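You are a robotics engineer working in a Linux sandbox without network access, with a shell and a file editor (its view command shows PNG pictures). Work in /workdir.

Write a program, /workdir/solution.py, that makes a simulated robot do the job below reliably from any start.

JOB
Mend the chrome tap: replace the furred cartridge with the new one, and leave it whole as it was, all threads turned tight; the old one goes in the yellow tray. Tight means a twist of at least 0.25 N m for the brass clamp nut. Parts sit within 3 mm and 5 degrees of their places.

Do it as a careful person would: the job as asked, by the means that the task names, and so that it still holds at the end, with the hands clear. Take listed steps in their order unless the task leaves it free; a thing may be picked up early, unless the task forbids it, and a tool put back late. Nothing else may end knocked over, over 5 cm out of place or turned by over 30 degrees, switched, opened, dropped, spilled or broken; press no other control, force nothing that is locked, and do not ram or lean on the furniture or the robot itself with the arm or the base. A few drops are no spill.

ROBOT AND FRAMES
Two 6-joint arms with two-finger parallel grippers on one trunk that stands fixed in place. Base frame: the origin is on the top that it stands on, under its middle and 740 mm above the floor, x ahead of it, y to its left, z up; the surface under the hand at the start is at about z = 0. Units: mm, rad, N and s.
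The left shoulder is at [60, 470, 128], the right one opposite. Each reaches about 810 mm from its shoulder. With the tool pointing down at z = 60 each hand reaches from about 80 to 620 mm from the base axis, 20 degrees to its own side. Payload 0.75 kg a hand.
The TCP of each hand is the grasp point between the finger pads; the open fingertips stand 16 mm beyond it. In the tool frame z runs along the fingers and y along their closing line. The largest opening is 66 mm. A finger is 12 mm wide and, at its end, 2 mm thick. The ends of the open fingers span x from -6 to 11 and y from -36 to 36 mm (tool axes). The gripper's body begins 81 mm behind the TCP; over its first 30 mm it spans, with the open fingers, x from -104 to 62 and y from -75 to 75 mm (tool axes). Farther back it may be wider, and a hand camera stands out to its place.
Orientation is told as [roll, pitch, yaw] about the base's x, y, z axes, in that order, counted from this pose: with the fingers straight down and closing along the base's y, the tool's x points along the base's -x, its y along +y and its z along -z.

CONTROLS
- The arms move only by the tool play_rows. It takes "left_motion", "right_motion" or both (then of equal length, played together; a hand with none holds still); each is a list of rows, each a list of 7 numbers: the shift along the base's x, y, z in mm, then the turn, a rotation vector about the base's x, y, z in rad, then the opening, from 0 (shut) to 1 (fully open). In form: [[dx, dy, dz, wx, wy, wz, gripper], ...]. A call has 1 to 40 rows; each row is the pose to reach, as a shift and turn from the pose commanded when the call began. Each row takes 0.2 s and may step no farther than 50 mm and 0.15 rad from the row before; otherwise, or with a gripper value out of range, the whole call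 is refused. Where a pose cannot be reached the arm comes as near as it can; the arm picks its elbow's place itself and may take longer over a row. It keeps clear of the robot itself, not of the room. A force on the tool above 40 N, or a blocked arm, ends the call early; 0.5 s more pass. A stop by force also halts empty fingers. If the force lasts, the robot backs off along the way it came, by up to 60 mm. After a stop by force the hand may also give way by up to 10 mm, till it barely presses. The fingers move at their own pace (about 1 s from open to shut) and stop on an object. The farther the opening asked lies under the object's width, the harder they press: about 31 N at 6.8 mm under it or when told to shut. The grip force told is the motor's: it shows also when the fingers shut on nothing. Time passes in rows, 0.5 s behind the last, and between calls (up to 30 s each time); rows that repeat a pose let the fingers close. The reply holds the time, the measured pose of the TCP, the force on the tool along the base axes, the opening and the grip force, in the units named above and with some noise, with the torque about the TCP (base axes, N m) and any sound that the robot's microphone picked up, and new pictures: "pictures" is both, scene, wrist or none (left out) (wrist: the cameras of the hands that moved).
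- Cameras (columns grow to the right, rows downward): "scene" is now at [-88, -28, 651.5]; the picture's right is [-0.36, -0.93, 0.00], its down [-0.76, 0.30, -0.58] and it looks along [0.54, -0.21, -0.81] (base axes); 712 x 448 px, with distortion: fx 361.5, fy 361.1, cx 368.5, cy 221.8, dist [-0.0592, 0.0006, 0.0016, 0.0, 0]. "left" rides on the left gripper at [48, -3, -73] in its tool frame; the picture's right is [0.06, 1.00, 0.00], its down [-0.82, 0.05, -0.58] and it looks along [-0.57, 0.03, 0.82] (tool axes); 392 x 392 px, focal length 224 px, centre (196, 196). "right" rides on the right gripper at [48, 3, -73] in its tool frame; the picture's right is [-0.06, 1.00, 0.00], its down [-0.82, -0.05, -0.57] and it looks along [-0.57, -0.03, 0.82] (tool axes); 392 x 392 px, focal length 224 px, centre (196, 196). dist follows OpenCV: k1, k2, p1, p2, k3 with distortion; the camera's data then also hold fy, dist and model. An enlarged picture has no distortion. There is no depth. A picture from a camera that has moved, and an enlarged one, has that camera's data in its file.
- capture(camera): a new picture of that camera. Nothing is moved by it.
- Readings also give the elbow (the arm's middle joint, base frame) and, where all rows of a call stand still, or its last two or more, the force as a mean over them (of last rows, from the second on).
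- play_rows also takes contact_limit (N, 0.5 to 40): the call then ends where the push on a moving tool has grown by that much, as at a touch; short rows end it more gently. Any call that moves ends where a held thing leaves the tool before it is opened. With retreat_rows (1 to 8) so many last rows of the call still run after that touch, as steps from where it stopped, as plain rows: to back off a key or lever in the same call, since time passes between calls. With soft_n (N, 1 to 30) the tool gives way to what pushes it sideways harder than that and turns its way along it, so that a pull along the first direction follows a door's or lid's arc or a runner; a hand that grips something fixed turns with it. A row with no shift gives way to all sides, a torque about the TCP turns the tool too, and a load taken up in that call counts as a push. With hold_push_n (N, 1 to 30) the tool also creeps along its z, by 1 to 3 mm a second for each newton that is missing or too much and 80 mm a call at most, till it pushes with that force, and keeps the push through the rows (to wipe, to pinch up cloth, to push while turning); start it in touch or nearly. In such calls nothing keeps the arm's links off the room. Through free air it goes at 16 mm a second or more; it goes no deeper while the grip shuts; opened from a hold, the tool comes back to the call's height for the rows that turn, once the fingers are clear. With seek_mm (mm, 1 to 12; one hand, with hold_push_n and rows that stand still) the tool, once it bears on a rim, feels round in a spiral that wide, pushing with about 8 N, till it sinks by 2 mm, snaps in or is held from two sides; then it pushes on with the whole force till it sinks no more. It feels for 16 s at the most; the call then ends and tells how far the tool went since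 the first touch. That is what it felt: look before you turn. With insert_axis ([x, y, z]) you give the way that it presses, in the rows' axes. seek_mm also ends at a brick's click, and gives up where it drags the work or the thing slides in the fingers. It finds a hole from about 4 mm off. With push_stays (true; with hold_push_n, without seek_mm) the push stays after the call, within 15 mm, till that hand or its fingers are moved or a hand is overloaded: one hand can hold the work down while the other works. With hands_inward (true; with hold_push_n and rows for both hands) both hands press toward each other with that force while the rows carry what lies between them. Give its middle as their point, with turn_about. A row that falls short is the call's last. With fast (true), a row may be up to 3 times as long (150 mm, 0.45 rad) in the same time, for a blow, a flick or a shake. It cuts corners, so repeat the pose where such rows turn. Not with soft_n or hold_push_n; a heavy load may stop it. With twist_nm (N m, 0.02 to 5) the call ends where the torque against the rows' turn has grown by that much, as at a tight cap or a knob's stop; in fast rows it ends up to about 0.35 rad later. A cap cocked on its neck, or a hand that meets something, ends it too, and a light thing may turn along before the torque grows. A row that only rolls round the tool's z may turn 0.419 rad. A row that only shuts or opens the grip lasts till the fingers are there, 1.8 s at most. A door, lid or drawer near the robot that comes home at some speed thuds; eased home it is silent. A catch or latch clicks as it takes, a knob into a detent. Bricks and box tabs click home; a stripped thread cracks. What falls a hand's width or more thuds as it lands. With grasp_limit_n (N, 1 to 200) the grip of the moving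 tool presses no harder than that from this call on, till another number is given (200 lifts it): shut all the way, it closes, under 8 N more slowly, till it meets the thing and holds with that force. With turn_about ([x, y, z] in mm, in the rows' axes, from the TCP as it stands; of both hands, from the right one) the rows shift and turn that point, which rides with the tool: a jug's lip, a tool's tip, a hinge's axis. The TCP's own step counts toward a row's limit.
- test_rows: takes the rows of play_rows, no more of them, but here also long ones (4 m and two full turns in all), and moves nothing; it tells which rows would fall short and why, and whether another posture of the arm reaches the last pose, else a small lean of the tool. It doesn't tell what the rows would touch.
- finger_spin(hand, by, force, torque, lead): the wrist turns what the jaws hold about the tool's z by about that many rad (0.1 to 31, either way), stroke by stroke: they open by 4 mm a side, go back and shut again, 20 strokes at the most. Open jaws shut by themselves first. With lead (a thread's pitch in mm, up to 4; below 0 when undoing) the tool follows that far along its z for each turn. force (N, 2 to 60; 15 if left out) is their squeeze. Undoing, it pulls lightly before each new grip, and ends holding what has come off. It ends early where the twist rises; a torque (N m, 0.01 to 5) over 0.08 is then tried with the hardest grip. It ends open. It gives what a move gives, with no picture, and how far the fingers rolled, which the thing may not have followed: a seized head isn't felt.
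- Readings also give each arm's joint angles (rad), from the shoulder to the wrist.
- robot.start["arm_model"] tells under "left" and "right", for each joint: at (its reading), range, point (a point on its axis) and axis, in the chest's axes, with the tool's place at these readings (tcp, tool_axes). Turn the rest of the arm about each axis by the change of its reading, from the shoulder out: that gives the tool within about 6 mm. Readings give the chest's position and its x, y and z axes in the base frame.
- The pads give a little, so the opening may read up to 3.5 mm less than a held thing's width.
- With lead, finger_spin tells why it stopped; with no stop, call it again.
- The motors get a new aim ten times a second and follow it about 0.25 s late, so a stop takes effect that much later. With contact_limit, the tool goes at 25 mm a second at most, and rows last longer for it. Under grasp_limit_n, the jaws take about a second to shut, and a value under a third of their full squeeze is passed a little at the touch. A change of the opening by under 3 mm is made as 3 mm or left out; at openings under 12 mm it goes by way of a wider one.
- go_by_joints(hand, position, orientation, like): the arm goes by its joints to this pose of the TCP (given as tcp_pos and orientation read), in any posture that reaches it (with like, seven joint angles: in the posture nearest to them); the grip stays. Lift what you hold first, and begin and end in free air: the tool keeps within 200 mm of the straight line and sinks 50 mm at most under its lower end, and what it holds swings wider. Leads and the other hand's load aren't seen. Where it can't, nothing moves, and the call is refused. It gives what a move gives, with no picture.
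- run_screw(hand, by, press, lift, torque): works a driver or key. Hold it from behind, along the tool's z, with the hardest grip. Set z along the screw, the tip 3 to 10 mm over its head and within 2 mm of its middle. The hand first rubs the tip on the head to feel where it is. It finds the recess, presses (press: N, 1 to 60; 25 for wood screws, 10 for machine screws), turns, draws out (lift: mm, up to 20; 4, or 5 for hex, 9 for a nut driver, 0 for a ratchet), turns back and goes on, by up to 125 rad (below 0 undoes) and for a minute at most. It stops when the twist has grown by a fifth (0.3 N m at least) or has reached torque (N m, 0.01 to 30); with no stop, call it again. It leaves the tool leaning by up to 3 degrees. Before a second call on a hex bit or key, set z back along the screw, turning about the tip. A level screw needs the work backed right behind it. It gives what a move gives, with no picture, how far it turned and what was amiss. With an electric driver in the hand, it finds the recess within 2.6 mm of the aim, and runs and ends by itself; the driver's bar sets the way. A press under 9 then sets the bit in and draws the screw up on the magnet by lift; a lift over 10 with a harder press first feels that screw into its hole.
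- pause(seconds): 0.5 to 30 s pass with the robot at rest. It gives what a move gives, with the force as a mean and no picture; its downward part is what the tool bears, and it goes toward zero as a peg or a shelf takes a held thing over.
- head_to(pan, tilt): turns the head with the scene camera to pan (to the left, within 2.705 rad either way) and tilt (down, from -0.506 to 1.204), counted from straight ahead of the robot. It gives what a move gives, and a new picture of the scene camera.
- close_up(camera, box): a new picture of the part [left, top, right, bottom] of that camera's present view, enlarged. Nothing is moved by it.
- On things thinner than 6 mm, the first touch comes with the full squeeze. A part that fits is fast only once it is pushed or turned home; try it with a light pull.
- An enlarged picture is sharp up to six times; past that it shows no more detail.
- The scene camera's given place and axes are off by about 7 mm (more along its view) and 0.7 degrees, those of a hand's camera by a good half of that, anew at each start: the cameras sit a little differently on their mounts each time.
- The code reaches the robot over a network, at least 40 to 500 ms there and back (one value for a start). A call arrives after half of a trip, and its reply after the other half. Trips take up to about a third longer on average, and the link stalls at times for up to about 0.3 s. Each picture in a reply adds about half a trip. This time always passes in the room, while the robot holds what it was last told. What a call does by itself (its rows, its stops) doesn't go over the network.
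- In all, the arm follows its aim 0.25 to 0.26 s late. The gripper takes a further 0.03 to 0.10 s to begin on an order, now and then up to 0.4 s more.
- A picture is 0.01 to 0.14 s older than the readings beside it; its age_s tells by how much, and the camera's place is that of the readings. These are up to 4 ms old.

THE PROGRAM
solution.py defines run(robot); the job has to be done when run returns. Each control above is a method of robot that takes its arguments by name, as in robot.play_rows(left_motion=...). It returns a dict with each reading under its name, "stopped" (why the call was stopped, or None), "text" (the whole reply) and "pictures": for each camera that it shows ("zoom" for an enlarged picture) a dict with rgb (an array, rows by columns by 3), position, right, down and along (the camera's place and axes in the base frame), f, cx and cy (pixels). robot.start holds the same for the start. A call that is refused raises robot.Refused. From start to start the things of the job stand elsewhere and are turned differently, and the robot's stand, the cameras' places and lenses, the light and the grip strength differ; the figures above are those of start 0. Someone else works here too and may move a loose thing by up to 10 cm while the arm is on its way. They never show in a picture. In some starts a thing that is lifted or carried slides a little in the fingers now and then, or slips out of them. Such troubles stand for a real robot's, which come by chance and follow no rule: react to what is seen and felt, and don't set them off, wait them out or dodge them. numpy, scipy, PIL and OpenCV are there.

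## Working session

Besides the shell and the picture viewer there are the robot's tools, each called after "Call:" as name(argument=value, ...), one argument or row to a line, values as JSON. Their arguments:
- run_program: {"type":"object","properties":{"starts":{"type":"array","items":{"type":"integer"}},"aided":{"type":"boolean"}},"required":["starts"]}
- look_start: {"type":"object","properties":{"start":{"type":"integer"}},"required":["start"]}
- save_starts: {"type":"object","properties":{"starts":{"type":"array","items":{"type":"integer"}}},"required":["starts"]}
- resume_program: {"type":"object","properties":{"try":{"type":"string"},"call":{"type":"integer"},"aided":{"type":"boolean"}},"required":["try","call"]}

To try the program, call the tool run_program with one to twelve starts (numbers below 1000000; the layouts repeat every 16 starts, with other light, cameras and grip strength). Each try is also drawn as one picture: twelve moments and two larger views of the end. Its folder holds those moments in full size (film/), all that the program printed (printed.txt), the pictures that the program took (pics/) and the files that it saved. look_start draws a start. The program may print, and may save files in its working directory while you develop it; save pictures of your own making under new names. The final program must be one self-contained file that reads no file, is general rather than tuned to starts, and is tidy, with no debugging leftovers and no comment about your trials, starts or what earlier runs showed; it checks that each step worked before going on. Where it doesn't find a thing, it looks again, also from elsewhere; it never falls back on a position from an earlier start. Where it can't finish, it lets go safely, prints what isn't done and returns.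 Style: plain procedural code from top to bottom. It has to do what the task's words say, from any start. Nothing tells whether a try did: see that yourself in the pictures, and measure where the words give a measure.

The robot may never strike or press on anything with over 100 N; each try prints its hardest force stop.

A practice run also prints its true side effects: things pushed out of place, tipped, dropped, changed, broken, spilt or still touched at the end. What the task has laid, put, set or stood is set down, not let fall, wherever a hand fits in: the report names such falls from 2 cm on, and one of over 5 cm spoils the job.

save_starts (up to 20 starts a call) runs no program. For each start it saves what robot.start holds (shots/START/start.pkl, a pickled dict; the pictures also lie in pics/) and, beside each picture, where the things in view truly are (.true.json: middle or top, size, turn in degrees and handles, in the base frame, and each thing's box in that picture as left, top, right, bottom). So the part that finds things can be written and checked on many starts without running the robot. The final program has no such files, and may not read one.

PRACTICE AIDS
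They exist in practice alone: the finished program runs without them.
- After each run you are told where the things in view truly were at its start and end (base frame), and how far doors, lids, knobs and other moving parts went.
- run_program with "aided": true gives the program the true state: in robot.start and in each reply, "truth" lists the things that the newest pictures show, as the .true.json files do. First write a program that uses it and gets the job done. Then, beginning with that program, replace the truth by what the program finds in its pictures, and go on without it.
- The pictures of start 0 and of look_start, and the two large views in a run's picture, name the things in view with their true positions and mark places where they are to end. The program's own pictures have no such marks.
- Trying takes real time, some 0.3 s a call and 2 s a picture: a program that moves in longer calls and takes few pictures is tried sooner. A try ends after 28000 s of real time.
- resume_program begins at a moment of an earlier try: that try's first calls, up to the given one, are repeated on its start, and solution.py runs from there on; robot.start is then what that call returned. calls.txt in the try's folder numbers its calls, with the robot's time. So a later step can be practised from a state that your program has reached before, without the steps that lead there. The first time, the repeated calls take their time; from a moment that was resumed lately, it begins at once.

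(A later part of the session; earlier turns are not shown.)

```bash
cd /workdir; sed -n 1,520p dev/final.py
```

```text
"""Mend the mixer tap: strip it, exchange the cartridge, and build it up again.

The left hand takes lever, shroud, nut and ring off and puts them back; the right hand exchanges the cartridges.
The arms' readings are several millimetres and degrees off, so each arm is first calibrated against the grain of the
granite slab under the tap. From then on places are told in the tap's frame: the origin is under the slab's middle,
x leads away from the robot, y to its left, and z is the base frame's. Poses are 4 x 4 matrices, lengths are in mm.
"""
from itertools import product

import cv2
import numpy as np
from scipy.ndimage import map_coordinates
from scipy.optimize import least_squares
from scipy.spatial.transform import Rotation

# The workplace
MAT_Z, SLAB_Z, TRAY_Z = 9., 29., 39.
SLAB = np.array([65., 90.])  # half sizes of the slab
MAP = np.array([90., 115.])  # half sizes of the map that is made of it
RES = 2.                     # map pixels per mm
STEM_TOP = 158.
THREAD_START = 137.5         # height of the nut's top where its thread takes
PITCH = 1.5
TIGHT = .5                   # twist for the nut, N m; about .1 of it is the wrist's own friction

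# Each part is told from the middle of its top face.
#   arcs, flanks, dots, boxes, pairs: its edges; an arc is (radius, height, from, to), in degrees from the side that faces
#       the camera, a flank (radius, bottom, top), a box (half length, half width, height), a pair a line and its mirror image
#   bore, handle: the radius of its open end and the edges of its handle, which tell how it lies after a fall
#   tint: its red and blue against its green, as logarithms, beyond the mat's
#   hold, slant, width: the height of the pads on it, the fingers' tilt, and what the gripper then reads
#   meets, guided, seat: the heights of its top where it first may touch the tap, where the tap guides it, and at home
#   slack: how far above its seat it may stay before it is pressed or turned home
PARTS = dict(
    lever=dict(arcs=[(22.2, 0, -60, 60), (24.25, -2, 0, 360)], dots=[-6.13, 6.13], radius=24, height=26, tint=(.16, .03),
               bore=14.5, handle=[((-27, 8.5, -4), (-88, 8.5, -4))],
               hold=-3, slant=10, width=46.7, meets=184, guided=174, seat=165, slack=5),
    shroud=dict(arcs=[(25.25, 0, 0, 360), (9.8, 0, 0, 360)], radius=25, height=38, tint=(.16, .03), bore=23.5,
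                hold=-14, slant=8, width=48.7, meets=171, guided=142, seat=139, slack=6),
    nut=dict(arcs=[(21.25, 0, 0, 360), (9.6, 0, 0, 360)], radius=21, height=27, tint=(.37, -.57), bore=17.5,
             hold=-5, slant=8, width=40.3, meets=162, guided=139, seat=133, slack=7),
    ring=dict(arcs=[(16.15, 0, 0, 360), (16.15, -9, -65, 65), (9.6, -1, -70, 70), (9.5, -8, 130, 230)],
              radius=16, height=9, tint=(1.1, -.17),
              hold=8, slant=5, width=30., meets=160, guided=147, seat=129, slack=3),
    cartridge=dict(arcs=[(12.5, -23.3, -100, 100), (12.5, -61, -70, 70), (9, -23.3, -70, 70), (9, -.7, -100, 100)],
                   flanks=[(12.5, -61, -23.3), (9, -23.3, -1)], radius=14, height=65.5, tint=(-.55, .65),
                   hold=-3, slant=28, width=16.5, meets=179, guided=168, seat=143.5, slack=9),
    stem=dict(arcs=[(12.5, -23.3, -90, 90), (9, -23.3, -70, 70), (9, -.7, -110, 110)], boxes=[(4.2, 4.2, 13.8)],
              pairs=[((1.3, 4.6, 0), (1.3, 8.1, 0)), ((-1.3, 4.6, 0), (-1.3, 8.1, 0)), ((-1.3, 8.1, 0), (1.3, 8.1, 0))]),
    tray=dict(boxes=[(45, 55, 0), (40, 50, 0)], radius=48, height=30, tint=(.45, -1.)))

# The robot
DOWN = np.diag([-1., 1., -1.])                       # the tool's axes with the fingers straight down
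TURNING = [0, 1, 3, 4, 5, 6]                         # the readings that belong to real joints
FRICTION = np.array([1.5, 12, 7, 4, 5, 3]) / 1000    # how far each joint trails its aim, rad
GIVE = np.array([5, 6.5, 6.5, 30, 19, 30]) / 1000    # how far each joint yields, rad per N m
STRAIGHTEST = .6                                     # the elbow is kept bent at least this far
PADS = 4.                                            # the pads' middle along the tool's x
BACK = np.eye(4) - 36 * np.eye(4)[:, 2:3] * np.eye(4)[3]  # a step back along the tool's z
VIEW = [49, 0, 343, 294]                             # the useful part of a hand camera's picture

# Where the hands go
YAW = -35.                                           # of the left hand at the tap, degrees
BESIDE = (-30, 110)                                  # the left hand's way between tap and mat leads over here
PLACES = [(-95, 235), (0, 235), (-50, 150), (35, 145), (75, 230), (-135, 140)]  # for the parts taken off
CLEARING = (-135, 185)                               # a fallen part is stood up here, or as near as there is room
AWAY = dict(left=np.array([-30., 40., 30.]), right=np.array([-25., -40., 20.]))  # the slope on which a hand leaves the tap
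LOOKOUTS = [None, (-20, 190), (-130, 190)]           # the scene camera, then a hand's own over its side of the mat
STATIONS = dict(                                     # place, yaw and tilt of the tool for the calibration pictures
    left=[([-30, 90, 205], -70, 0), ([-10, 75, 200], -125, 0), ([-60, 40, 205], -25, 0), ([-70, 30, 205], 25, 0),
          ([-20, 30, 210], -50, 12), ([-50, 150, 200], -70, 15), ([-10, 150, 110], -90, 5), ([-90, 140, 100], -50, 10)],
    right=[([-60, -110, 200], 60, 0), ([-30, -115, 190], 120, 0), ([-110, -70, 205], 5, 0), ([-50, -120, 200], 65, 15),
           ([-60, -150, 150], 70, 5), ([-120, -110, 140], 40, 0)])


class Trouble(Exception):
    """The job cannot go on."""


class Slipped(Trouble):
    """A part is not where it should be, and the step can be begun anew."""


# ---------------------------------------------------------------- poses

def pose(R, p):
    T = np.eye(4)
    T[:3, :3], T[:3, 3] = R, p
    return T


def inv(T):
    return pose(T[:3, :3].T, -T[:3, :3].T @ T[:3, 3])


def apply(T, points):
    return np.asarray(points, float) @ T[:3, :3].T + T[:3, 3]


def rotation(vector):
    return cv2.Rodrigues(np.asarray(vector, float))[0]


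def small(v):
    """The pose given by a shift and a rotation vector."""
    return pose(Rotation.from_rotvec(v[3:]).as_matrix(), v[:3])


def gap(A, B):
    """The shift and rotation vector that lead from the pose B to the pose A."""
    return np.r_[A[:3, 3] - B[:3, 3], Rotation.from_matrix(A[:3, :3] @ B[:3, :3].T).as_rotvec()]


def moved(T, shift):
    return pose(T[:3, :3], T[:3, 3] + shift)


def at_height(T, z):
    return moved(T, [0, 0, z - T[2, 3]])


def turned(T, degrees):
    """T turned about its own z axis."""
    return T @ small([0, 0, 0, 0, 0, np.radians(degrees)])


def heading(T):
    """The turn of a tool or part about the vertical, in degrees."""
    return np.degrees(np.arctan2(-T[0, 1], T[1, 1]))


def upright(xy, z, turn=0.):
    return pose(rotation([0, 0, np.radians(turn)]), [xy[0], xy[1], z])


def aimed(p, yaw, tilt=0.):
    """The tool pose at p, turned by yaw about the vertical, the fingers swung forward by tilt (degrees)."""
    return pose(rotation([0, 0, np.radians(yaw)]) @ rotation([0, -np.radians(tilt), 0]) @ DOWN, p)


def over(xy, z, yaw, tilt=0.):
    """The tool pose that has the middle of the pads over xy."""
    return aimed([xy[0], xy[1], z], yaw, tilt) @ pose(np.eye(3), [-PADS, 0, 0])


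def holding(name, P, yaw, tilt=None):
    """The tool pose that grips the part standing at P."""
    return over(P[:2, 3], P[2, 3] + PARTS[name]['hold'], yaw, PARTS[name]['slant'] if tilt is None else tilt)


def rest_pose(hand):
    return aimed([-130, 230, 220], -45) if hand == 'left' else aimed([-130, -330, 230], 30)


# ---------------------------------------------------------------- cameras

def told_pose(pic):
    """The camera's pose in the base frame, as the robot tells it."""
    return pose(Rotation.from_matrix(np.array([pic['right'], pic['down'], pic['along']]).T).as_matrix(), pic['position'])


def lens(pic):
    return np.array([[pic['f'], 0, pic['cx'] - .5], [0, pic.get('fy', pic['f']), pic['cy'] - .5], [0, 0, 1.]])


def project(K, T, points):
    c = apply(inv(T), points) @ K.T
    return c[..., :2] / np.maximum(c[..., 2:], 1e-6)


def project_distorted(pic, points):
    """The pixels of points in the camera's own frame, with the distortion of its lens."""
    distortion = np.array(pic.get('dist', np.zeros(5)), float)
    return cv2.projectPoints(np.reshape(points, (-1, 3)), np.zeros(3), np.zeros(3), lens(pic), distortion)[0][:, 0]


def box_round(job, points):
    """The box in the scene camera's view, of that view's shape, that holds these points."""
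    pic = job['overview']
    px = project_distorted(pic, apply(inv(job['base'] @ told_pose(pic)), points))
    size = np.array(pic['rgb'].shape[1::-1], float)
    half = size / 2 * min(1, (np.ptp(px, axis=0) / size).max())
    middle = np.clip((px.min(0) + px.max(0)) / 2, half, size - half)
    return np.r_[middle - half, middle + half]


def plane_to_pixels(K, T, z):
    """The homography from the level plane at z to the picture of a camera at T."""
    W = inv(T)
    return K @ np.c_[W[:3, 0], W[:3, 1], W[:3, 2] * z + W[:3, 3]]


def warp_points(H, xy):
    q = np.c_[xy, np.ones(len(xy))] @ H.T
    return q[:, :2] / q[:, 2:]


def top_view(img, H, half, res):
    """A picture redrawn on a plane: columns run along x, rows along y, both from -half."""
    A = np.array([[1 / res, 0, -half[0]], [0, 1 / res, -half[1]], [0, 0, 1]])
    size = tuple(int(2 * h * res) + 1 for h in half)
    return cv2.warpPerspective(img.astype(np.float32), H @ A, size, flags=cv2.INTER_LINEAR | cv2.WARP_INVERSE_MAP)


def sample(img, px):
    flat = px.reshape(-1, px.shape[-2], 2).astype(np.float32)
    return cv2.remap(img, flat[..., 0], flat[..., 1], cv2.INTER_LINEAR).reshape(px.shape[:-1] + img.shape[2:])


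# ---------------------------------------------------------------- the slab as a landmark

def find_slab(pic):
    """The slab's middle and turn in the base frame, told from the teal mat that it stands on; None if that is not seen."""
    res, middle, half = .5, np.array([330., 0.]), np.array([330., 480.])
    x, y = np.meshgrid(*[np.arange(-h, h + 1e-6, 1 / res) + m for h, m in zip(half, middle)])
    px = project_distorted(pic, apply(inv(told_pose(pic)), np.stack([x, y, np.full_like(x, MAT_Z)], -1)))
    top = cv2.GaussianBlur(sample(pic['rgb'].astype(np.float32), px.reshape(x.shape + (2,))), (0, 0), 1)
    green = np.log((top[..., 1] + 3) / (top[..., 0] + 3))
    green = (green - np.median(green[top[..., 1] > 30])) * (top[..., 1] > .8 * top[..., 2]) * (top[..., 1] > 15)
    for share in (.7, .6, .8, .5):
        teal = (green > share * cv2.blur(green, (120, 70)).max()).astype(np.uint8)
        teal = cv2.morphologyEx(teal, cv2.MORPH_OPEN, np.ones((3, 3), np.uint8))
        for contour in cv2.findContours(teal, cv2.RETR_EXTERNAL, cv2.CHAIN_APPROX_NONE)[0]:
            centre, size, angle = cv2.minAreaRect(contour)
            if abs(max(size) / res - 588) < 30 and abs(min(size) / res - 318) < 25:
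                turn = np.radians((angle + 45) % 90 - 45)
                return np.array(centre) / res - half + middle + rotation([0, 0, turn])[:2, :2] @ [40, 0], turn
    return None


def square_up(img, H):
    """H shifted, turned and scaled till the slab's side edges and far edge lie where they belong, and what is left over."""
    probes = [((x, SLAB[1] * side), (0, side), 9) for x in (-18, 0, 18) for side in (-1, 1)]
    probes += [((SLAB[0], y), (1, 0), 6) for y in (-50, 50)]
    for reach in (22, 5, 3):
        top = top_view(img, H, MAP, RES)
        core = top[int((MAP[1] - 60) * RES):int((MAP[1] + 60) * RES), int((MAP[0] - 35) * RES):int((MAP[0] + 35) * RES)]
        teal = top[..., 1] - np.median(core[..., 1] / (core[..., 0] + 1)) * top[..., 0]
        across = np.arange(-reach - 4, reach + 4.01, .25)
        rows, gaps = [], []
        for middle, normal, half in probes:
            middle, normal = np.array(middle, float), np.array(normal, float)
            along = np.linspace(-half, half, 25)[:, None] * [-normal[1], normal[0]]
            px = (middle + across[:, None, None] * normal + along + MAP) * RES
            profile = map_coordinates(teal, [px[..., 1], px[..., 0]], order=1, mode='nearest').mean(1)
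            step = np.convolve(profile, np.r_[np.ones(8), -np.ones(8)], 'same')
            step[:16] = step[-16:] = 0
            i = int(np.argmax(step))
            low, high = profile[i - 10:i - 5].mean(), profile[i + 5:i + 10].mean()
            gaps.append(across[i + 5] - .125 - .25 * np.clip((profile[i - 5:i + 5] - low) / (high - low + 1e-6), 0, 1).sum())
            rows.append([normal[0], normal[1], middle @ normal, normal[1] * middle[0] - normal[0] * middle[1]])
        fit = least_squares(lambda v: np.array(rows) @ v - gaps, np.zeros(4), loss='soft_l1', f_scale=.5)
        x, y, a, b = fit.x
        H = H @ np.array([[1 + a, -b, x], [b, 1 + a, y], [0, 0, 1]])
    return H, fit.fun


def grain(gray, res):
    root = np.sqrt(np.maximum(gray, 0) + 4)
    return cv2.GaussianBlur(root, (0, 0), .7 * res) - cv2.GaussianBlur(root, (0, 0), 4 * res)


def make_map(img, H):
    """The slab's grain from above, and the spots on it that are matched."""
    fine = grain(top_view(img.mean(2), H, MAP, RES), RES)
    spots = np.array([(x, y) for x in np.arange(-56, 57, 7.) for y in np.arange(-80, 81, 7.27)])
    return dict(rgb=img, H=H, fine=fine, coarse=fine[::2, ::2].copy(), spots=np.round(spots))


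def match(slab, gray, K, T, res, size, reach, least):
    """Spots of the map and where the picture shows them on the slab's plane, if the camera is at T."""
    H, known = plane_to_pixels(K, T, SLAB_Z), slab['fine' if res == RES else 'coarse']
    scale = np.linalg.norm(T[:3, 3] - [0, 0, SLAB_Z]) / K[0, 0] * res
    if scale < .8:
        gray = cv2.GaussianBlur(gray, (0, 0), .45 / scale)
    shown = grain(top_view(gray, H, MAP + reach, res), res)
    h, r = int(size * res), int(reach * res)
    spots, seen = [], []
    for xy in slab['spots'][::1 if reach < 8 else 2]:
        if (np.abs(xy) + size > SLAB).any():
            continue
        u, v = ((xy + MAP) * res).astype(int)
        patch = known[v - h:v + h + 1, u - h:u + h + 1]
        score = cv2.matchTemplate(shown[v - h:v + h + 2 * r + 1, u - h:u + h + 2 * r + 1], patch, cv2.TM_CCOEFF_NORMED)
        _, best, _, (i, j) = cv2.minMaxLoc(score)
        if best < least or not (0 < i < 2 * r and 0 < j < 2 * r):
            continue
        beside = (score[j, i - 1], score[j, i + 1]), (score[j - 1, i], score[j + 1, i])
        between = [.5 * (a - b) / (a + b - 2 * best - 1e-9) for a, b in beside]
        spots.append(xy)
        seen.append(xy + (np.array([i, j]) + between - r) / res)
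    return np.array(spots).reshape(-1, 2), np.array(seen).reshape(-1, 2), H


def locate(slab, pic, guess, wide=True):
    """A camera's true pose T from the slab's grain, its uncertainty in degrees and the matches; None if too few."""
    gray, K, T = pic['rgb'].astype(np.float32).mean(2), lens(pic), guess
    rounds = [(1, 11, 45, .5, 3.), (1, 9, 10, .6, 1.2), (2, 7, 3, .75, .6), (2, 7, 2, .8, .4)]
    for res, size, reach, least, tolerance in rounds[0 if wide else 1:]:
        spots, seen, H = match(slab, gray, K, T, res, size, reach, least)
        if len(spots) < 6:
            return None
        _, agree = cv2.estimateAffine2D(spots, seen, ransacReprojThreshold=tolerance, maxIters=3000)
        if agree is None or agree.sum() < 6:
            return None
        agree = agree.ravel() > 0 if reach > 2 else np.ones(len(agree), bool)
        spots, px = spots[agree], warp_points(H, seen[agree])
        points, mm = np.c_[spots, np.full(len(spots), SLAB_Z)], np.linalg.norm(T[:3, 3] - [0, 0, SLAB_Z]) / K[0, 0]
        prior = np.repeat([.01, 2.], 3) * tolerance / 3
        fit = least_squares(lambda v: np.r_[(project(K, T @ small(v), points) - px).ravel() * mm, v * prior], np.zeros(6),
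                            loss='soft_l1', f_scale=tolerance / 4, x_scale=[100] * 3 + [1] * 3)
        T = T @ small(fit.x)
    misses = fit.fun[:-6].reshape(-1, 2)
    good = np.hypot(*misses.T) < .45
    if good.sum() < 12:
        return None
    covariance = np.linalg.inv(fit.jac.T @ fit.jac) * np.mean(misses[good] ** 2) * 4
    return dict(T=T, K=K, spots=spots[good], px=px[good], mm=mm, sigma=np.degrees(np.sqrt(np.trace(covariance[3:, 3:]))))


def true_shape(views):
    """The stretch, shear and keystone of the map that make all views of it agree."""
    def bend(v):
        return np.array([[1 + v[0], v[1], 0], [0, 1, 0], [v[2] / 100, v[3] / 100, 1]])

    def gaps(v):
        out = [v[:4] * 5]
        for view, change in zip(views, v[4:].reshape(-1, 6)):
            points = np.c_[warp_points(bend(v), view['spots']), np.full(len(view['spots']), SLAB_Z)]
            out.append((project(view['K'], view['T'] @ small(change), points) - view['px']).ravel() * view['mm'])
        return np.concatenate(out)
    return bend(least_squares(gaps, np.zeros(4 + 6 * len(views)), x_scale='jac').x)


# ---------------------------------------------------------------- outlines and colours
# An outline is an array whose rows hold a point of an edge and the edge's direction there.

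def line(a, b, n=12):
    a, b = np.array(a, float), np.array(b, float)
    return np.c_[a + np.linspace(.08, .92, n)[:, None] * (b - a), np.tile((b - a) / np.linalg.norm(b - a), (n, 1))]


def circle(r, z, start=0, end=360, n=60):
    a = np.radians(np.linspace(start, end, n, endpoint=False))
    return np.c_[r * np.cos(a), r * np.sin(a), np.full(n, z), -np.sin(a), np.cos(a), np.zeros(n)]


def finger_outline(width):
    """The edges of the fingertips at this opening, in the tool's frame."""
    edges = []
    for side in (-1, 1):
        mirror = np.array([1, side, 1.])
        front, back = np.array([4.8, width / 2, 16]), np.array([-4.8, width / 2 - .1, 16])
        ends = (front, back), (front + [0, 2, 0], front + [3.52, 8.41, -16]), (back, back + [-6.19, 1.67, -16])
        edges += [line(a * mirror, b * mirror) for a, b in ends]
    return np.vstack(edges) + [4.05, 0, -.8, 0, 0, 0]


def outline_of(part, P, eye):
    """The edges that a part at the pose P shows to an eye."""
    x, y, _ = apply(inv(P), eye)
    facing = [circle(r, z, a, b, int(np.clip(r * (b - a) / 100, 16, 70))) for r, z, a, b in part.get('arcs', [])]
    for r, low, high in part.get('flanks', []):
        a = np.arccos(r / max(r, np.hypot(x, y)))
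        for foot in r * np.array([[np.cos(a), -np.sin(a)], [np.cos(a), np.sin(a)]]):
            facing.append(line(np.r_[foot, low], np.r_[foot, high], int((high - low) / 2)))
    fixed = [circle(3, 0, n=20) + [0, offset, 0, 0, 0, 0] for offset in part.get('dots', [])]
    for a, b, z in part.get('boxes', []):
        corners = [(a, b, z), (-a, b, z), (-a, -b, z), (a, -b, z)]
        fixed += [line(corners[i - 1], corners[i]) for i in range(4)]
    for a, b in np.array(part.get('pairs', [])):
        fixed += [line(a * mirror, b * mirror, max(8, int(np.linalg.norm(b - a) / 3))) for mirror in ([1, 1, 1], [1, -1, 1])]
    groups = (turned(P, np.degrees(np.arctan2(y, x))), facing), (P, fixed)
    return np.vstack([np.c_[apply(Q, edge[:, :3]), edge[:, 3:] @ Q[:3, :3].T] for Q, edges in groups for edge in edges])


def drawn(K, T, outline):
    """The pixels of an outline and their normals, for a camera at T."""
    px = project(K, T, outline[..., :3])
    along = project(K, T, outline[..., :3] + .05 * outline[..., 3:]) - px
    return px, along[..., ::-1] * [1, -1] / (np.linalg.norm(along, axis=-1, keepdims=True) + 1e-12)


def slopes(pic, blur):
    root = cv2.GaussianBlur(np.sqrt(pic['rgb'].astype(np.float32) + 4), (0, 0), blur)
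    return cv2.Sobel(root, cv2.CV_32F, 1, 0, scale=.125 * blur), cv2.Sobel(root, cv2.CV_32F, 0, 1, scale=.125 * blur)


def edge_strength(slope, px, normal):
    """How strongly the colour changes at these pixels across, and not along, the expected edge; 1 is a clear edge."""
    gx, gy = sample(slope[0], px), sample(slope[1], px)
    nx, ny = normal[..., :1], normal[..., 1:]
    return 4 * np.maximum(np.linalg.norm(gx * nx + gy * ny, axis=-1) - np.linalg.norm(gy * nx - gx * ny, axis=-1), 0)


def fit_outline(views, spread, tries=(), reaches=(8, 5, 3, 2)):
    """The numbers v that lay outlines on the pictures' edges, and the share of the outlines that was seen.

    Each view is a picture and a function of v that gives pixels and normals. The best of the tries is refined;
    spread tells how far from zero each number is expected.
    """
    spread, v = np.array(spread, float), np.zeros(len(spread))
    if len(tries):
        coarse = [(slopes(pic, 2.), draw) for pic, draw in views]
        scores = [np.mean([np.minimum(edge_strength(slope, *draw(t)), 1).mean() for slope, draw in coarse]) for t in tries]
        v = np.array(tries[int(np.argmax(scores))], float)
    fine = [(slopes(pic, 1.2), draw) for pic, draw in views]
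    for reach in reaches:
        across, marks = np.arange(-reach, reach + .01, .25), []
        for slope, draw in fine:
            px, normal = draw(v)
            strength = edge_strength(slope, px[:, None] + across[:, None] * normal[:, None], normal[:, None])
            i = np.argmax(strength * (1 - .5 * (across / reach) ** 2), 1)
            weight = np.clip(strength[np.arange(len(i)), i] / .4, 0, 1) * (np.abs(across[i]) < reach)
            marks.append((draw, px + across[i, None] * normal, normal, weight))

        def gaps(u):
            return np.concatenate([((draw(u * spread)[0] - at) * n).sum(1) * w for draw, at, n, w in marks] + [.3 * u])
        fit = least_squares(gaps, v / spread, loss='cauchy', f_scale=max(.6, reach / 4), diff_step=1e-4, x_scale=1.)
        v = fit.x * spread
    weight = np.concatenate([mark[3] for mark in marks])
    return v, np.mean((np.abs(fit.fun[:len(weight)]) < 1.2 * weight) & (weight > .4))


def grid(reach, step):
    axes = [np.arange(-np.ceil(r / step), np.ceil(r / step) + 1) * step for r in reach]
    return np.stack(np.meshgrid(*axes), -1).reshape(-1, len(reach))


def scan(pic, slope, outline, shifts):
    """How well an outline lies on the picture's edges at each of these shifts."""
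    scores = []
    for some in np.array_split(shifts, len(shifts) // 2000 + 1):
        px, normal = drawn(lens(pic), pic['T'], outline + np.c_[some, 0 * some][:, None])
        scores.append(np.minimum(edge_strength(slope, px, normal), 1).mean(1))
    return np.concatenate(scores)


def fit_part(pic, part, guess, reach, freedom=(0, 0, 0), turns=(0,)):
    """The pose of a part near the guess, and the share of its outline that was seen.

    It is sought within reach along its own axes and at each of the turns (degrees);
    freedom tells how far it may then lean and turn (rad).
    """
    K, eye = lens(pic), pic['T'][:3, 3]
    scale = K[0, 0] / np.linalg.norm(guess[:3, 3] - eye)
    wide = np.array(reach) * (np.array(reach) > 1)
    step = max(2.5 / scale, (np.prod(2 * wide[wide > 0]) * len(turns) / 20000) ** (1 / (wide > 0).sum()))
    shifts, slope = grid(wide, step) @ guess[:3, :3].T, slopes(pic, .8 * step * scale)
    scores = np.array([scan(pic, slope, outline_of(part, turned(guess, turn), eye), shifts) for turn in turns])
    i, j = np.unravel_index(np.argmax(scores), scores.shape)

    def placed(v):
        return turned(moved(guess, shifts[j]) @ small(np.r_[v[:5], 0]), turns[i] + np.degrees(v[5]))
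    spread = np.maximum(np.r_[np.minimum(reach, 5), freedom], [1e-3] * 3 + [1e-5] * 3)
    v, seen = fit_outline([(pic, lambda v: drawn(K, pic['T'], outline_of(part, placed(v), eye)))], spread, reaches=(4, 3, 2))
    return placed(v), seen


def colours_at(pic, P, points):
    return sample(cv2.blur(pic['rgb'].astype(np.float32), (5, 5)), project(lens(pic), pic['T'], apply(P, points)))


def colour_match(pic, name):
    """Places on and round the mat, and how well a patch of the part's colour and size shows at each."""
    part, middle, half = PARTS[name], np.array([-40., 0.]), np.array([230., 380.])
    z = MAT_Z + (25 if name == 'cartridge' else part['height'])
    top = top_view(pic['rgb'], plane_to_pixels(lens(pic), moved(pic['T'], np.r_[-middle, 0]), z), half, .5)
    colour, shown = np.log((top[..., ::2] + 8) / (top[..., 1:2] + 8)), top.max(2) > 0
    y, x = np.mgrid[:len(top), :top.shape[1]] * 2 - half[::-1, None, None]
    on_mat = colour[shown & (np.abs(x) < 150) & (np.abs(y) < 280)]
    mat = np.median(on_mat[on_mat[:, 0] <= np.median(on_mat[:, 0])], 0) if len(on_mat) else 0
    unlike = (colour - mat - part['tint']) / np.maximum(np.linalg.norm(part['tint']), [0, .45])
    like = shown * np.clip(1.3 - 1.7 * np.linalg.norm(unlike, axis=2), 0, 1)
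    r = np.hypot(*np.mgrid[-32:33, -32:33]) * 2 - part['radius']
    inside, outside = r < 0, (r > 5) & (r < 15)
    score = cv2.filter2D(like.astype(np.float32), -1, inside / inside.sum() - outside / outside.sum())
    return np.stack([x, y], -1) + middle, score


def colour_spots(pic, name):
    """The places where the part may be, by its colour, the likeliest first."""
    places, score = colour_match(pic, name)
    spots = []
    while len(spots) < 4 and score.max() > .15:
        spots.append(places[np.unravel_index(np.argmax(score), score.shape)])
        score[np.linalg.norm(places - spots[-1], axis=2) < 1.6 * PARTS[name]['radius']] = 0
    return spots


# ---------------------------------------------------------------- the arms and their errors
# All that is known is kept in the dict job: the newest readings (now), the sounds heard, the base frame's pose in the
# tap's frame (base), the slab's map, the tap's axis, the places of the loose parts, and a dict for each arm.

def act(job, control, **arguments):
    reply = getattr(job['robot'], control)(**arguments)
    if 'left_tcp_pos' in reply:
        job['now'] = reply
    job['heard'] += ' '.join(text for text in reply['text'].split('\n') if text.startswith('heard'))
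    return reply


def picture(job, camera, box=None):
    if box is None:
        return act(job, 'capture', camera=camera)['pictures'][camera]
    return act(job, 'close_up', camera=camera, box=[int(round(b)) for b in box])['pictures']['zoom']


def read_pose(job, hand):
    """The tool's pose in the base frame, as the robot tells it."""
    now = job['now']
    return pose(Rotation.from_euler('xyz', now[hand + '_orientation']).as_matrix() @ DOWN, now[hand + '_tcp_pos'])


def opening(job, hand):
    return job['now'][hand + '_gripper_width']


def new_arm(job, hand):
    """An arm's geometry and state: mount is its camera's pose on the tool, axis the tool's z as last commanded."""
```

```bash
cd /workdir; sed -n 520,1010p dev/final.py
```

```text
    """An arm's geometry and state: mount is its camera's pose on the tool, axis the tool's z as last commanded."""
    start = job['now']
    model, chest = start['arm_model'][hand], np.array(start['chest position'], float)
    at, points, axes, limits = (np.array(model[key], float)[TURNING] for key in ('at', 'point', 'axis', 'range'))
    return dict(at=at, points=points + chest, axes=axes / np.linalg.norm(axes, axis=1, keepdims=True), range=limits,
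                home=pose(Rotation.from_matrix(np.array(model['tool_axes']).T).as_matrix(), np.array(model['tcp']) + chest),
                mount=inv(read_pose(job, hand)) @ told_pose(start['pictures'][hand]),
                errors=np.zeros(24), trim=np.eye(4), views=[], grip=1., axis=DOWN[:, 2], load=None)


def chain(arm, q):
    """The tool's pose in the base frame and the Jacobian, for a faultless arm at the joint angles q."""
    T, axes, points = np.eye(4), [], []
    for angle, axis, point in zip(q - arm['at'], arm['axes'], arm['points']):
        axes.append(T[:3, :3] @ axis)
        points.append(apply(T, point))
        R = rotation(axis * angle)
        T = T @ pose(R, point - R @ point)
    T = T @ arm['home']
    return T, np.r_[np.cross(axes, T[:3, 3] - points).T, np.transpose(axes)]


def joints(job, hand):
    """The joint readings, made to agree with the finer reading of the tool's pose."""
    q, weight = np.array(job['now'][hand + '_joint angles'], float)[TURNING], np.repeat([1., 200.], 3)
    T, J = chain(job[hand], q)
    J = J * weight[:, None]
    return q + np.linalg.solve(J.T @ J + 3000 * np.eye(6), J.T @ (gap(read_pose(job, hand), T) * weight))


def bent_tool(job, arm, q, errors):
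    """The tool in the tap's frame, given the joints' offsets and sag and the errors of foot and flange."""
    T, J = chain(arm, q)
    load = -(J[:3] + np.cross(J[3:].T, -110 * T[:3, 2]).T)[2] / 500
    bent = chain(arm, q + errors[:6] + errors[6:12] * load)[0]
    return small(errors[12:18]) @ job['base'] @ bent @ small(np.r_[errors[18:21], 0, 0, 0])


def tool_at(job, hand, q):
    return job[hand]['trim'] @ bent_tool(job, job[hand], q, job[hand]['errors'])


def tool(job, hand):
    """The tool's true pose."""
    return tool_at(job, hand, joints(job, hand))


def calibrate(job, hand):
    """Fit the arm's errors, and its camera's turn about the fingertips, to the pictures of the slab."""
    arm, tips = job[hand], pose(np.eye(3), [0, 0, 16])
    spread = np.r_[[.05] * 6, .001, .03, .05, .03, .03, .001, 8, 8, 8, .006, .006, .02, .3, .3, .7, .007, .007, .007]

    def camera(errors):
        return tips @ small(np.r_[0, 0, 0, errors[21:]]) @ inv(tips) @ arm['finger_mount']

    def gaps(u):
        misses = [gap(bent_tool(job, arm, view['q'], u * spread) @ camera(u * spread), view['T']) / max(1, view['sigma'] / .15)
                  for view in arm['views']]
        return np.r_[np.ravel(misses / np.repeat([.4, .0017], 3)), u]
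    errors = spread * least_squares(gaps, arm['errors'] / spread, loss='soft_l1', f_scale=2., max_nfev=12).x
    arm.update(errors=errors, trim=np.eye(4), mount=camera(errors))


def joints_for(job, hand, goal, q=None):
    """Joint angles that bring the true tool to the goal, and what is left over in mm; far out the tool leans."""
    arm, weight = job[hand], np.repeat([1., 45.], 3)
    q = joints(job, hand) if q is None else q
    for _ in range(30):
        miss, J = gap(goal, tool_at(job, hand, q)) * weight, chain(arm, q)[1] * weight[:, None]
        step = np.linalg.solve(J.T @ J + 2 * np.eye(6), J.T @ miss)
        if q[2] + step[2] < STRAIGHTEST:
            others, bend = J * (np.arange(6) != 2), STRAIGHTEST - q[2]
            step = np.linalg.solve(others.T @ others + 2 * np.eye(6), others.T @ (miss - J[:, 2] * bend))
            step[2] = bend
        q = np.clip(q + step / max(1, np.abs(step).max() / .4), *arm['range'].T)
        if np.abs(step).max() < 1e-4:
            break
    return q, np.linalg.norm(miss)


def lag(job, hand, q):
    """How far friction holds each joint behind its aim, as the motors' torques tell."""
    T, J = chain(job[hand], q)
    at_wrist = J[:3] + np.cross(J[3:].T, -199.7 * T[:3, 2]).T
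    return -GIVE * (at_wrist.T @ job['now'][hand + '_contact_force'] / 1000 + J[3:].T @ job['now'][hand + '_wrist_torque'])


def bearing(job, hand, xy):
    """The direction from the hand's shoulder to a place, in degrees."""
    x, y = np.array(xy) - apply(job['base'], job[hand]['points'][0])[:2]
    return np.degrees(np.arctan2(y, x))


# ---------------------------------------------------------------- moves

def play(job, hand, rows, fingers=None, **options):
    arm = job[hand]
    if fingers is not None:
        arm['grip'] = float(fingers)
    reply = act(job, 'play_rows', **{hand + '_motion': [[float(x) for x in row] + [arm['grip']] for row in rows]}, **options)
    reset = 'the measured one' in reply['text']
    arm['axis'] = read_pose(job, hand)[:3, 2] if reset else rotation(rows[-1][3:]) @ arm['axis']
    return reply


def grip(job, hand, fingers):
    """Set the fingers, from 0 (shut) to 1 (open), and give the width that they come to."""
    if fingers:
        job[hand]['load'] = None
    play(job, hand, [np.zeros(6)], fingers)
    return opening(job, hand)


def ramp(change, pace):
    n = max(1, int(np.ceil(max(np.linalg.norm(change[:3]) / min(pace, 30), np.linalg.norm(change[3:]) / min(.095, pace / 180)))))
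    return [change * (i + 1) / n for i in range(n)]


def rows_to(job, hand, goal, pace):
    """Rows that take the true tool straight to the goal, each joint's aim leading by what its friction takes."""
    arm, start, q = job[hand], tool(job, hand), joints(job, hand)
    behind = np.clip(lag(job, hand, q), -FRICTION, FRICTION)
    rows, moving, stirred = [np.zeros(6)], np.zeros(6), np.zeros(6)
    for step in ramp(gap(goal, start), pace):
        on_way, last = pose(rotation(step[3:]) @ start[:3, :3], start[:3, 3] + step[:3]), q
        q, short = joints_for(job, hand, on_way, last)
        if short > 15:
            raise Trouble('the %s hand cannot reach %s' % (hand, on_way[:3, 3].round()))
        moving = np.clip(moving + (q - last) / .04, -1, 1)
        stirred = np.maximum(stirred, np.abs(moving))
        row, excess = gap(chain(arm, q + FRICTION * moving - stirred * behind)[0], read_pose(job, hand)), np.inf
        while excess > 1:
            stride = row - rows[-1]
            excess = max(np.linalg.norm(stride[:3]) / 48, np.linalg.norm(stride[3:]) / .135, 1)
            rows.append(rows[-1] + stride / excess)
    return rows[1:]


def row_for(job, hand, change):
    """The row that moves the true tool by a small shift and turn."""
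    arm, here = job[hand], tool(job, hand)
    q = joints_for(job, hand, pose(rotation(change[3:]) @ here[:3, :3], here[:3, 3] + change[:3]))[0]
    return gap(chain(arm, q)[0], chain(arm, joints(job, hand))[0])


def go(job, hand, goal, pace=25., fingers=None, **options):
    """Move the tool to the goal, at about pace mm a row; a move that a lost load cuts short is left at that."""
    for _ in range(3):
        reply = play(job, hand, rows_to(job, hand, goal, pace), fingers, **options)
        if np.linalg.norm(gap(goal, tool(job, hand))[:3]) < 30 or 'left the tool' in reply['text']:
            return
        if 'force' in (reply['stopped'] or ''):
            break
    raise Trouble('the %s hand does not get to %s' % (hand, goal[:3, 3].round()))


def settle(job, hand, goal, within=1.5, **options):
    """Correct the tool's pose till it is at the goal."""
    for _ in range(4):
        miss = gap(goal, tool(job, hand))
        if np.linalg.norm(miss[:2]) < within and abs(miss[2]) < 1.7 * within and np.linalg.norm(miss[3:]) < .025:
            return
        go(job, hand, goal, **options)


def approach(job, hand, goal, leg=14.):
    """Go straight up or down to the goal in short legs, righting the course after each."""
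    for _ in range(3 + int(abs(tool(job, hand)[2, 3] - goal[2, 3]) / leg)):
        rest = tool(job, hand)[2, 3] - goal[2, 3]
        if abs(rest) < 4:
            return
        go(job, hand, moved(goal, [0, 0, rest * (1 - 1 / np.ceil(abs(rest) / leg))]), 7)


def creep(job, hand, goal, step=2.5):
    """Go straight up or down to the goal in small steps, righting the course at each; false if something is in the way."""
    way, least, idle = np.sign(gap(goal, tool(job, hand))[2]), np.inf, 0
    while True:
        miss = gap(goal, tool(job, hand))
        rest, resisted = way * miss[2], -way * job['now'][hand + '_contact_force'][2] > 8.5 + way
        least, idle = (rest, 0) if rest < least - 1 else (least, idle + 1)
        if rest < (4 if resisted else 1) or idle > (1 if resisted else 7):
            return rest < 4
        stride = min(step, rest + 1.5) * np.clip(1.8 - 2 * np.hypot(*miss[:2]) / step, .4, 1)
        change = np.r_[.7 * np.clip(miss[:2], -3, 3), way * stride, np.clip(.4 * miss[3:], -.02, .02)]
        play(job, hand, [row_for(job, hand, change)])


def push_down(job, hand, force, rows=10, **options):
    down = row_for(job, hand, np.array([0, 0, -10., 0, 0, 0]))[:3]
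    play(job, hand, [np.zeros(6)] * rows, hold_push_n=force, insert_axis=(down / np.linalg.norm(down)).tolist(), **options)


def roll(job, angle, pitch=0., pace=.4, **options):
    """Roll the left hand anticlockwise about its own axis, or the held part's, along a thread; gives why it stopped."""
    up, n = -job['left']['axis'], int(np.ceil(abs(angle) / pace))
    if job['left']['grip'] == 0:
        options['turn_about'] = (PADS * read_pose(job, 'left')[:3, 0]).tolist()
    rows = [np.r_[up * pitch / (2 * np.pi), up] * angle * (i + 1) / n for i in range(max(n, 1))]
    return play(job, 'left', rows, **options)['stopped'] or ''


def wind_to(job, angle):
    """Roll the open left hand till its last joint reads angle; a wobble on the way shows where that joint's axis lies."""
    arm, whole = job['left'], angle - joints(job, 'left')[5]
    legs = int(np.ceil(abs(whole) / 3.2))
    for _ in range(legs):
        before = read_pose(job, 'left')[:3, 2]
        roll(job, whole / legs)
        wobble = read_pose(job, 'left')[:3, 2] - before
        if np.linalg.norm(wobble) > .025 and abs(whole) > 1.5:
            R = rotation(-arm['axis'] * whole / legs)
            axis = arm['axis'] + R @ np.linalg.pinv(R - np.eye(3), 1e-3) @ wobble
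            arm['axis'] = axis / np.linalg.norm(axis)


def let_go(job, hand):
    """Open the hand and raise it; fingers that are shut on nothing rise first."""
    if opening(job, hand) > 5:
        grip(job, hand, 1)
    approach(job, hand, at_height(tool(job, hand), max(190, tool(job, hand)[2, 3])), 25)
    if job[hand]['grip'] < 1:
        grip(job, hand, 1)
    if hand == 'left' and abs(joints(job, hand)[5] - .4) > 1.5:
        wind_to(job, .4)


def come_near_tap(job):
    go(job, 'left', moved(over(job['axis'], 190, YAW), AWAY['left']), 30, 1.)


def leave_tap(job, hand):
    go(job, hand, moved(tool(job, hand), AWAY[hand]), 12)


def withdraw(job, hand):
    """Take the hand up and away to its place of rest."""
    here = tool(job, hand)
    if np.linalg.norm(gap(rest_pose(hand), here)[:3]) < 30:
        return
    if here[2, 3] < 185:
        approach(job, hand, at_height(here, 190), 25 if np.hypot(*here[:2, 3]) < 90 else 200)
    if np.hypot(*here[:2, 3]) < 40:
        leave_tap(job, hand)
    go(job, hand, rest_pose(hand), 30)


# ---------------------------------------------------------------- getting ready

def map_slab(job):
    """Find the tap with the scene camera, set the tap's frame by it, and make a map of its slab."""
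    for pan, tilt in ((0, .95), (0, .8), (.3, .95), (-.3, .95)):
        job['overview'] = act(job, 'head_to', pan=pan, tilt=tilt)['pictures']['scene']
        found = find_slab(job['overview'])
        if found is None:
            continue
        job['base'] = inv(upright(found[0], 0, np.degrees(found[1])))
        near = picture(job, 'scene', box_round(job, [(x, y, SLAB_Z) for x in (-88, 88) for y in (-113, 113)]))
        H, misfit = square_up(near['rgb'], plane_to_pixels(lens(near), job['base'] @ told_pose(near), SLAB_Z))
        if np.abs(misfit).max() < 2:
            job['slab'] = make_map(near['rgb'], H)
            return
    raise Trouble('the tap was not found')


def find_fingers(job, hand):
    """Learn where the hand's camera sits from the fingertips in its pictures."""
    arm, side = job[hand], 1 if hand == 'left' else -1
    tries = [(x, y, z, 0, 0, 0) for x in np.arange(-12, 12.1, .75) for y in np.arange(-12, 12.1, .75) for z in range(-12, 13, 3)]
    for x, yaw in ((-100, -60), (-150, -10), (-60, -90)):
        go(job, hand, aimed([x, 200 * side, 200], yaw * side), 40)
        views = []
        for fingers in (.35, 1.):
            play(job, hand, [np.zeros(6)] * 2, fingers)
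            pic = picture(job, hand, [88, 68, 304, 284])
            outline = finger_outline(opening(job, hand))
            views.append((pic, lambda v, K=lens(pic), outline=outline: drawn(K, arm['mount'] @ small(v), outline)))
        v, seen = fit_outline(views, [5, 5, 5, .004, .004, .007], tries)
        if seen > .7:
            arm['finger_mount'] = arm['mount'] = arm['mount'] @ small(v)
            return
    raise Trouble('the %s camera does not make out its fingers' % hand)


def survey(job, hand):
    """Take pictures of the slab from several sides, and note the camera's true pose and the joint angles for each."""
    arm = job[hand]
    for station in STATIONS[hand]:
        if joints_for(job, hand, aimed(*station))[1] > 1:
            continue
        go(job, hand, aimed(*station), 35)
        act(job, 'pause', seconds=.5)
        pic, q = picture(job, hand, VIEW), joints(job, hand)
        view = locate(job['slab'], pic, tool_at(job, hand, q) @ arm['mount'])
        if view is not None:
            arm['views'].append(dict(view, q=q, pic=pic))
            if len(arm['views']) < 3:
                calibrate(job, hand)
    if len(arm['views']) < 4:
        raise Trouble('the %s camera does not make out the slab' % hand)


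def refine_map(job, hand):
    """Take the scene camera's errors out of the map, by the hand camera's views of the slab."""
    views = job[hand]['views']
    for _ in range(2):
        rgb, H = job['slab']['rgb'], job['slab']['H']
        job['slab'] = make_map(rgb, square_up(rgb, H @ np.linalg.inv(true_shape(views)))[0])
        for view in views:
            view.update(locate(job['slab'], view['pic'], view['T'], False) or {})


def get_ready(job):
    """Find the tap and calibrate both arms."""
    for hand in ('left', 'right'):
        job[hand] = new_arm(job, hand)
    for hand, side in (('left', 1), ('right', -1)):
        go(job, hand, aimed([210, 320 * side, 280], -45 * side), 30)
    map_slab(job)
    for hand in ('left', 'right'):
        find_fingers(job, hand)
        survey(job, hand)
        if hand == 'left':
            refine_map(job, hand)
        calibrate(job, hand)
        go(job, hand, rest_pose(hand), 30)


# ---------------------------------------------------------------- looking for parts

def look(job, hand, box=VIEW):
    """A picture of the hand's camera with its true pose T, which is checked against the slab where that shows."""
    act(job, 'pause', seconds=.5)
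    arm, pic = job[hand], picture(job, hand, box)
    reckoned = bent_tool(job, arm, joints(job, hand), arm['errors'])
    view = locate(job['slab'], pic, tool(job, hand) @ arm['mount'], False) if box is VIEW else None
    if view is not None and view['sigma'] < (.7 if np.hypot(*reckoned[:2, 3]) < 40 else .3):
        arm['trim'] = small(gap(view['T'] @ inv(reckoned @ arm['mount']), np.eye(4)))
    pic['T'] = tool(job, hand) @ arm['mount']
    return pic


def look_round(job, hand, lookout):
    """A wide picture of the mat: the hand camera's from over the lookout, or the scene camera's if there is none."""
    withdraw(job, hand)
    if lookout is not None:
        side = 1 if hand == 'left' else -1
        go(job, hand, over((lookout[0], lookout[1] * side), 215, -45 * side), 30)
        return look(job, hand, None)
    withdraw(job, 'right' if hand == 'left' else 'left')
    pic = picture(job, 'scene', box_round(job, [(x, y, z) for x in (-240, 140) for y in (-340, 340) for z in (0, 60)]))
    pic['T'] = job['base'] @ told_pose(pic)
    return pic


def see_on_tap(job, name, rise, most=np.inf):
    """The pose of a part on the tap, sought up to rise above its seat; None if none of three sides shows it under most."""
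    seat = PARTS[name]['seat']
    guess, reach = upright(job['axis'], seat + .4 * rise), (.7, .7, .6 * rise) if rise else (3, 3, 0)
    for yaw in (YAW, YAW - 25, YAW + 25):
        go(job, 'left', over(job['axis'], 190, yaw), 20, 1.)
        P, seen = fit_part(look(job, 'left'), PARTS[name], guess, reach, (0, 0, .1 * (name == 'lever')))
        if seen > .6 and P[2, 3] < seat + most:
            return P
    return None


def see_stem(job):
    """The pose of the cartridge in the tap, its y axis along the dark bar on its neck; None if it is not made out."""
    wide, guess = look(job, 'left'), upright(job['axis'], 146)
    middle = project(lens(wide), wide['T'], guess[:3, 3]) * (VIEW[2] - VIEW[0]) / len(wide['rgb']) + VIEW[:2]
    pic = look(job, 'left', np.r_[middle - 65, middle + 65])
    P, seen = fit_part(pic, PARTS['stem'], guess, (1.5, 1.5, 3), (.015, .015, .05), range(0, 180, 6))
    return P if seen > .62 else None


def see_on_mat(job, hand, name, xy, reach):
    """The pose of a part that stands on the mat within reach of xy; None if outline and colour do not show it."""
    pic, part = look(job, hand), PARTS[name]
    P, seen = fit_part(pic, part, upright(xy, MAT_Z + part['height']), (reach, reach, 0))
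    if name == 'lever':
        P, seen = fit_part(pic, part, P, (2, 2, 0), (0, 0, .1), range(0, 180, 10))
        red = colours_at(pic, P, [(0, y, 0) for y in part['dots']])[:, 0]
        P = turned(P, 180 * (red[0] > red[1]))
    places, score = colour_match(pic, name)
    tinted = score[np.linalg.norm(places - P[:2, 3], axis=2) < 20].max(initial=0) > .1
    expected = np.linalg.norm(P[:2, 3] - xy) < 2
    return P if seen > (.9 if not tinted else .45 if expected else .65) else None


def inspect(job, hand, name, xy):
    """Look at a place on the mat from above; the part's pose if it is there."""
    above = holding(name, upright(xy, MAT_Z + PARTS[name]['height']), YAW if hand == 'left' else bearing(job, hand, xy))
    if joints_for(job, hand, at_height(above, 130))[1] > 5:
        return None
    here = tool(job, hand)
    if here[2, 3] < 110:
        go(job, hand, at_height(here, 130), 25)
    if here[2, 3] > 150 or abs(xy[1]) < 100:
        go(job, hand, at_height(above, 170 if abs(xy[1]) > 100 else 200), 30, 1.)
    go(job, hand, at_height(above, 125 if abs(xy[1]) > 70 else 190), 25, 1.)
    return see_on_mat(job, hand, name, xy, 30)


def find(job, hand, name):
    """The pose of a loose part: where it last was, or else where a wide picture shows its colour."""
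    P = inspect(job, hand, name, job['places'][name][:2, 3]) if name in job['places'] else None
    others = [Q[:2, 3] for other, Q in job['places'].items() if other != name]
    for lookout in LOOKOUTS:
        if P is not None:
            break
        for xy in colour_spots(look_round(job, hand, lookout), name):
            if P is None and all(np.linalg.norm(xy - other) > 25 for other in others):
                P = inspect(job, hand, name, xy)
    if P is None:
        raise Trouble('the %s was not found' % name)
    job['places'][name] = P
    return P


def find_tray(job):
    """The pose of the yellow tray's rim, and the picture that shows it."""
    for lookout in LOOKOUTS:
        pic = look_round(job, 'right', lookout)
        fits = [fit_part(pic, PARTS['tray'], upright(xy, TRAY_Z), (35, 35, 0), (0, 0, .05), range(-90, 90, 6))
                for xy in colour_spots(pic, 'tray')[:2]]
        P, seen = max(fits, key=lambda fit: fit[1], default=(None, 0))
        if seen > .5:
            return P, pic
    raise Trouble('the yellow tray was not found')


# ---------------------------------------------------------------- holding parts

def obstacles(places, name=None):
    """Points on the tap, its slab and the stops at its corners, the leaflet behind the mat, and the other parts that lie about."""
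    edges = [circle(25, z) for z in range(45, 166, 15)] + [line((0, y, 106), (-180, y, 106), 20) for y in (-10, 10)]
    edges += [line((-75, y, SLAB_Z), (75, y, SLAB_Z), 20) for y in (-90, 90)]
    edges += [line((42 * x, y, 33), (77 * x, y, 33), 6) for x in (-1, 1) for y in (-98, 98)]
    edges += [line((134 + .7 * z, -200, z), (134 + .7 * z, 200, z), 30) for z in (20, 70, 120)]
    points = [edge[:, :3] for edge in edges]
    for other, P in places.items():
        if other != name:
            points.append(apply(P, circle(PARTS[other]['radius'], 0)[:, :3]))
        if other == 'lever':
            points += [apply(P, line((-26, y, z), (-95, y, z), 16)[:, :3]) for y in (-7, 7) for z in (0, -8)]
    return np.vstack(points)


def room(goal, name, points):
    """How far the hand at the goal, open round the part, stays clear of these points."""
    x, y, z = apply(inv(goal), points).T
    levels, half = [-81, -60, 15], min(33, PARTS[name]['width'] / 2 + 10)
    return np.max([z - 15, np.abs(y) - np.interp(z, levels, [75, half + 41, half + 2]),
                   x - np.interp(z, levels, [62, 40, 9]), np.interp(z, levels, [-104, -30, -1]) - x], 0).min()


def clear_yaw(job, hand, name, P):
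    """A yaw, as near the usual one as may be, at which the open hand gets down round the part at P."""
    usual = bearing(job, hand, P[:2, 3]) if hand == 'right' else YAW + heading(P) * (name == 'lever')
    points = obstacles(job['places'], name)

    def merit(change):
        goal = holding(name, P, usual + change)
        return min(room(goal, name, points), 7) - abs(change) / 100 - joints_for(job, hand, goal)[1]
    return usual + max((0, -15, 15, 55, 70, 85) if name == 'lever' else range(-90, 91, 15), key=merit)


def take_hold(job, hand, name, P):
    """Shut the fingers on the part that stands at P, and note its pose in them (held); true if they have it."""
    arm, width = job[hand], grip(job, hand, 0)
    T = tool(job, hand)
    arm['load'], arm['held'] = name, inv(T) @ upright(P[:2, 3], P[2, 3], heading(P if name == 'lever' else T))
    arm['held'][1, 3] = 0
    job['places'].pop(name, None)
    return abs(width - PARTS[name]['width']) < 3


def part_at(job, hand):
    return tool(job, hand) @ job[hand]['held']


def carrying(job, hand, P):
    """The tool pose that has the held part at P."""
    return P @ inv(job[hand]['held'])


def check_hold(job, hand):
    name = job[hand]['load']
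    if 'left the tool' in job['now']['text'] or opening(job, hand) < PARTS[name]['width'] - 6:
        job['places'][name] = part_at(job, hand)
```

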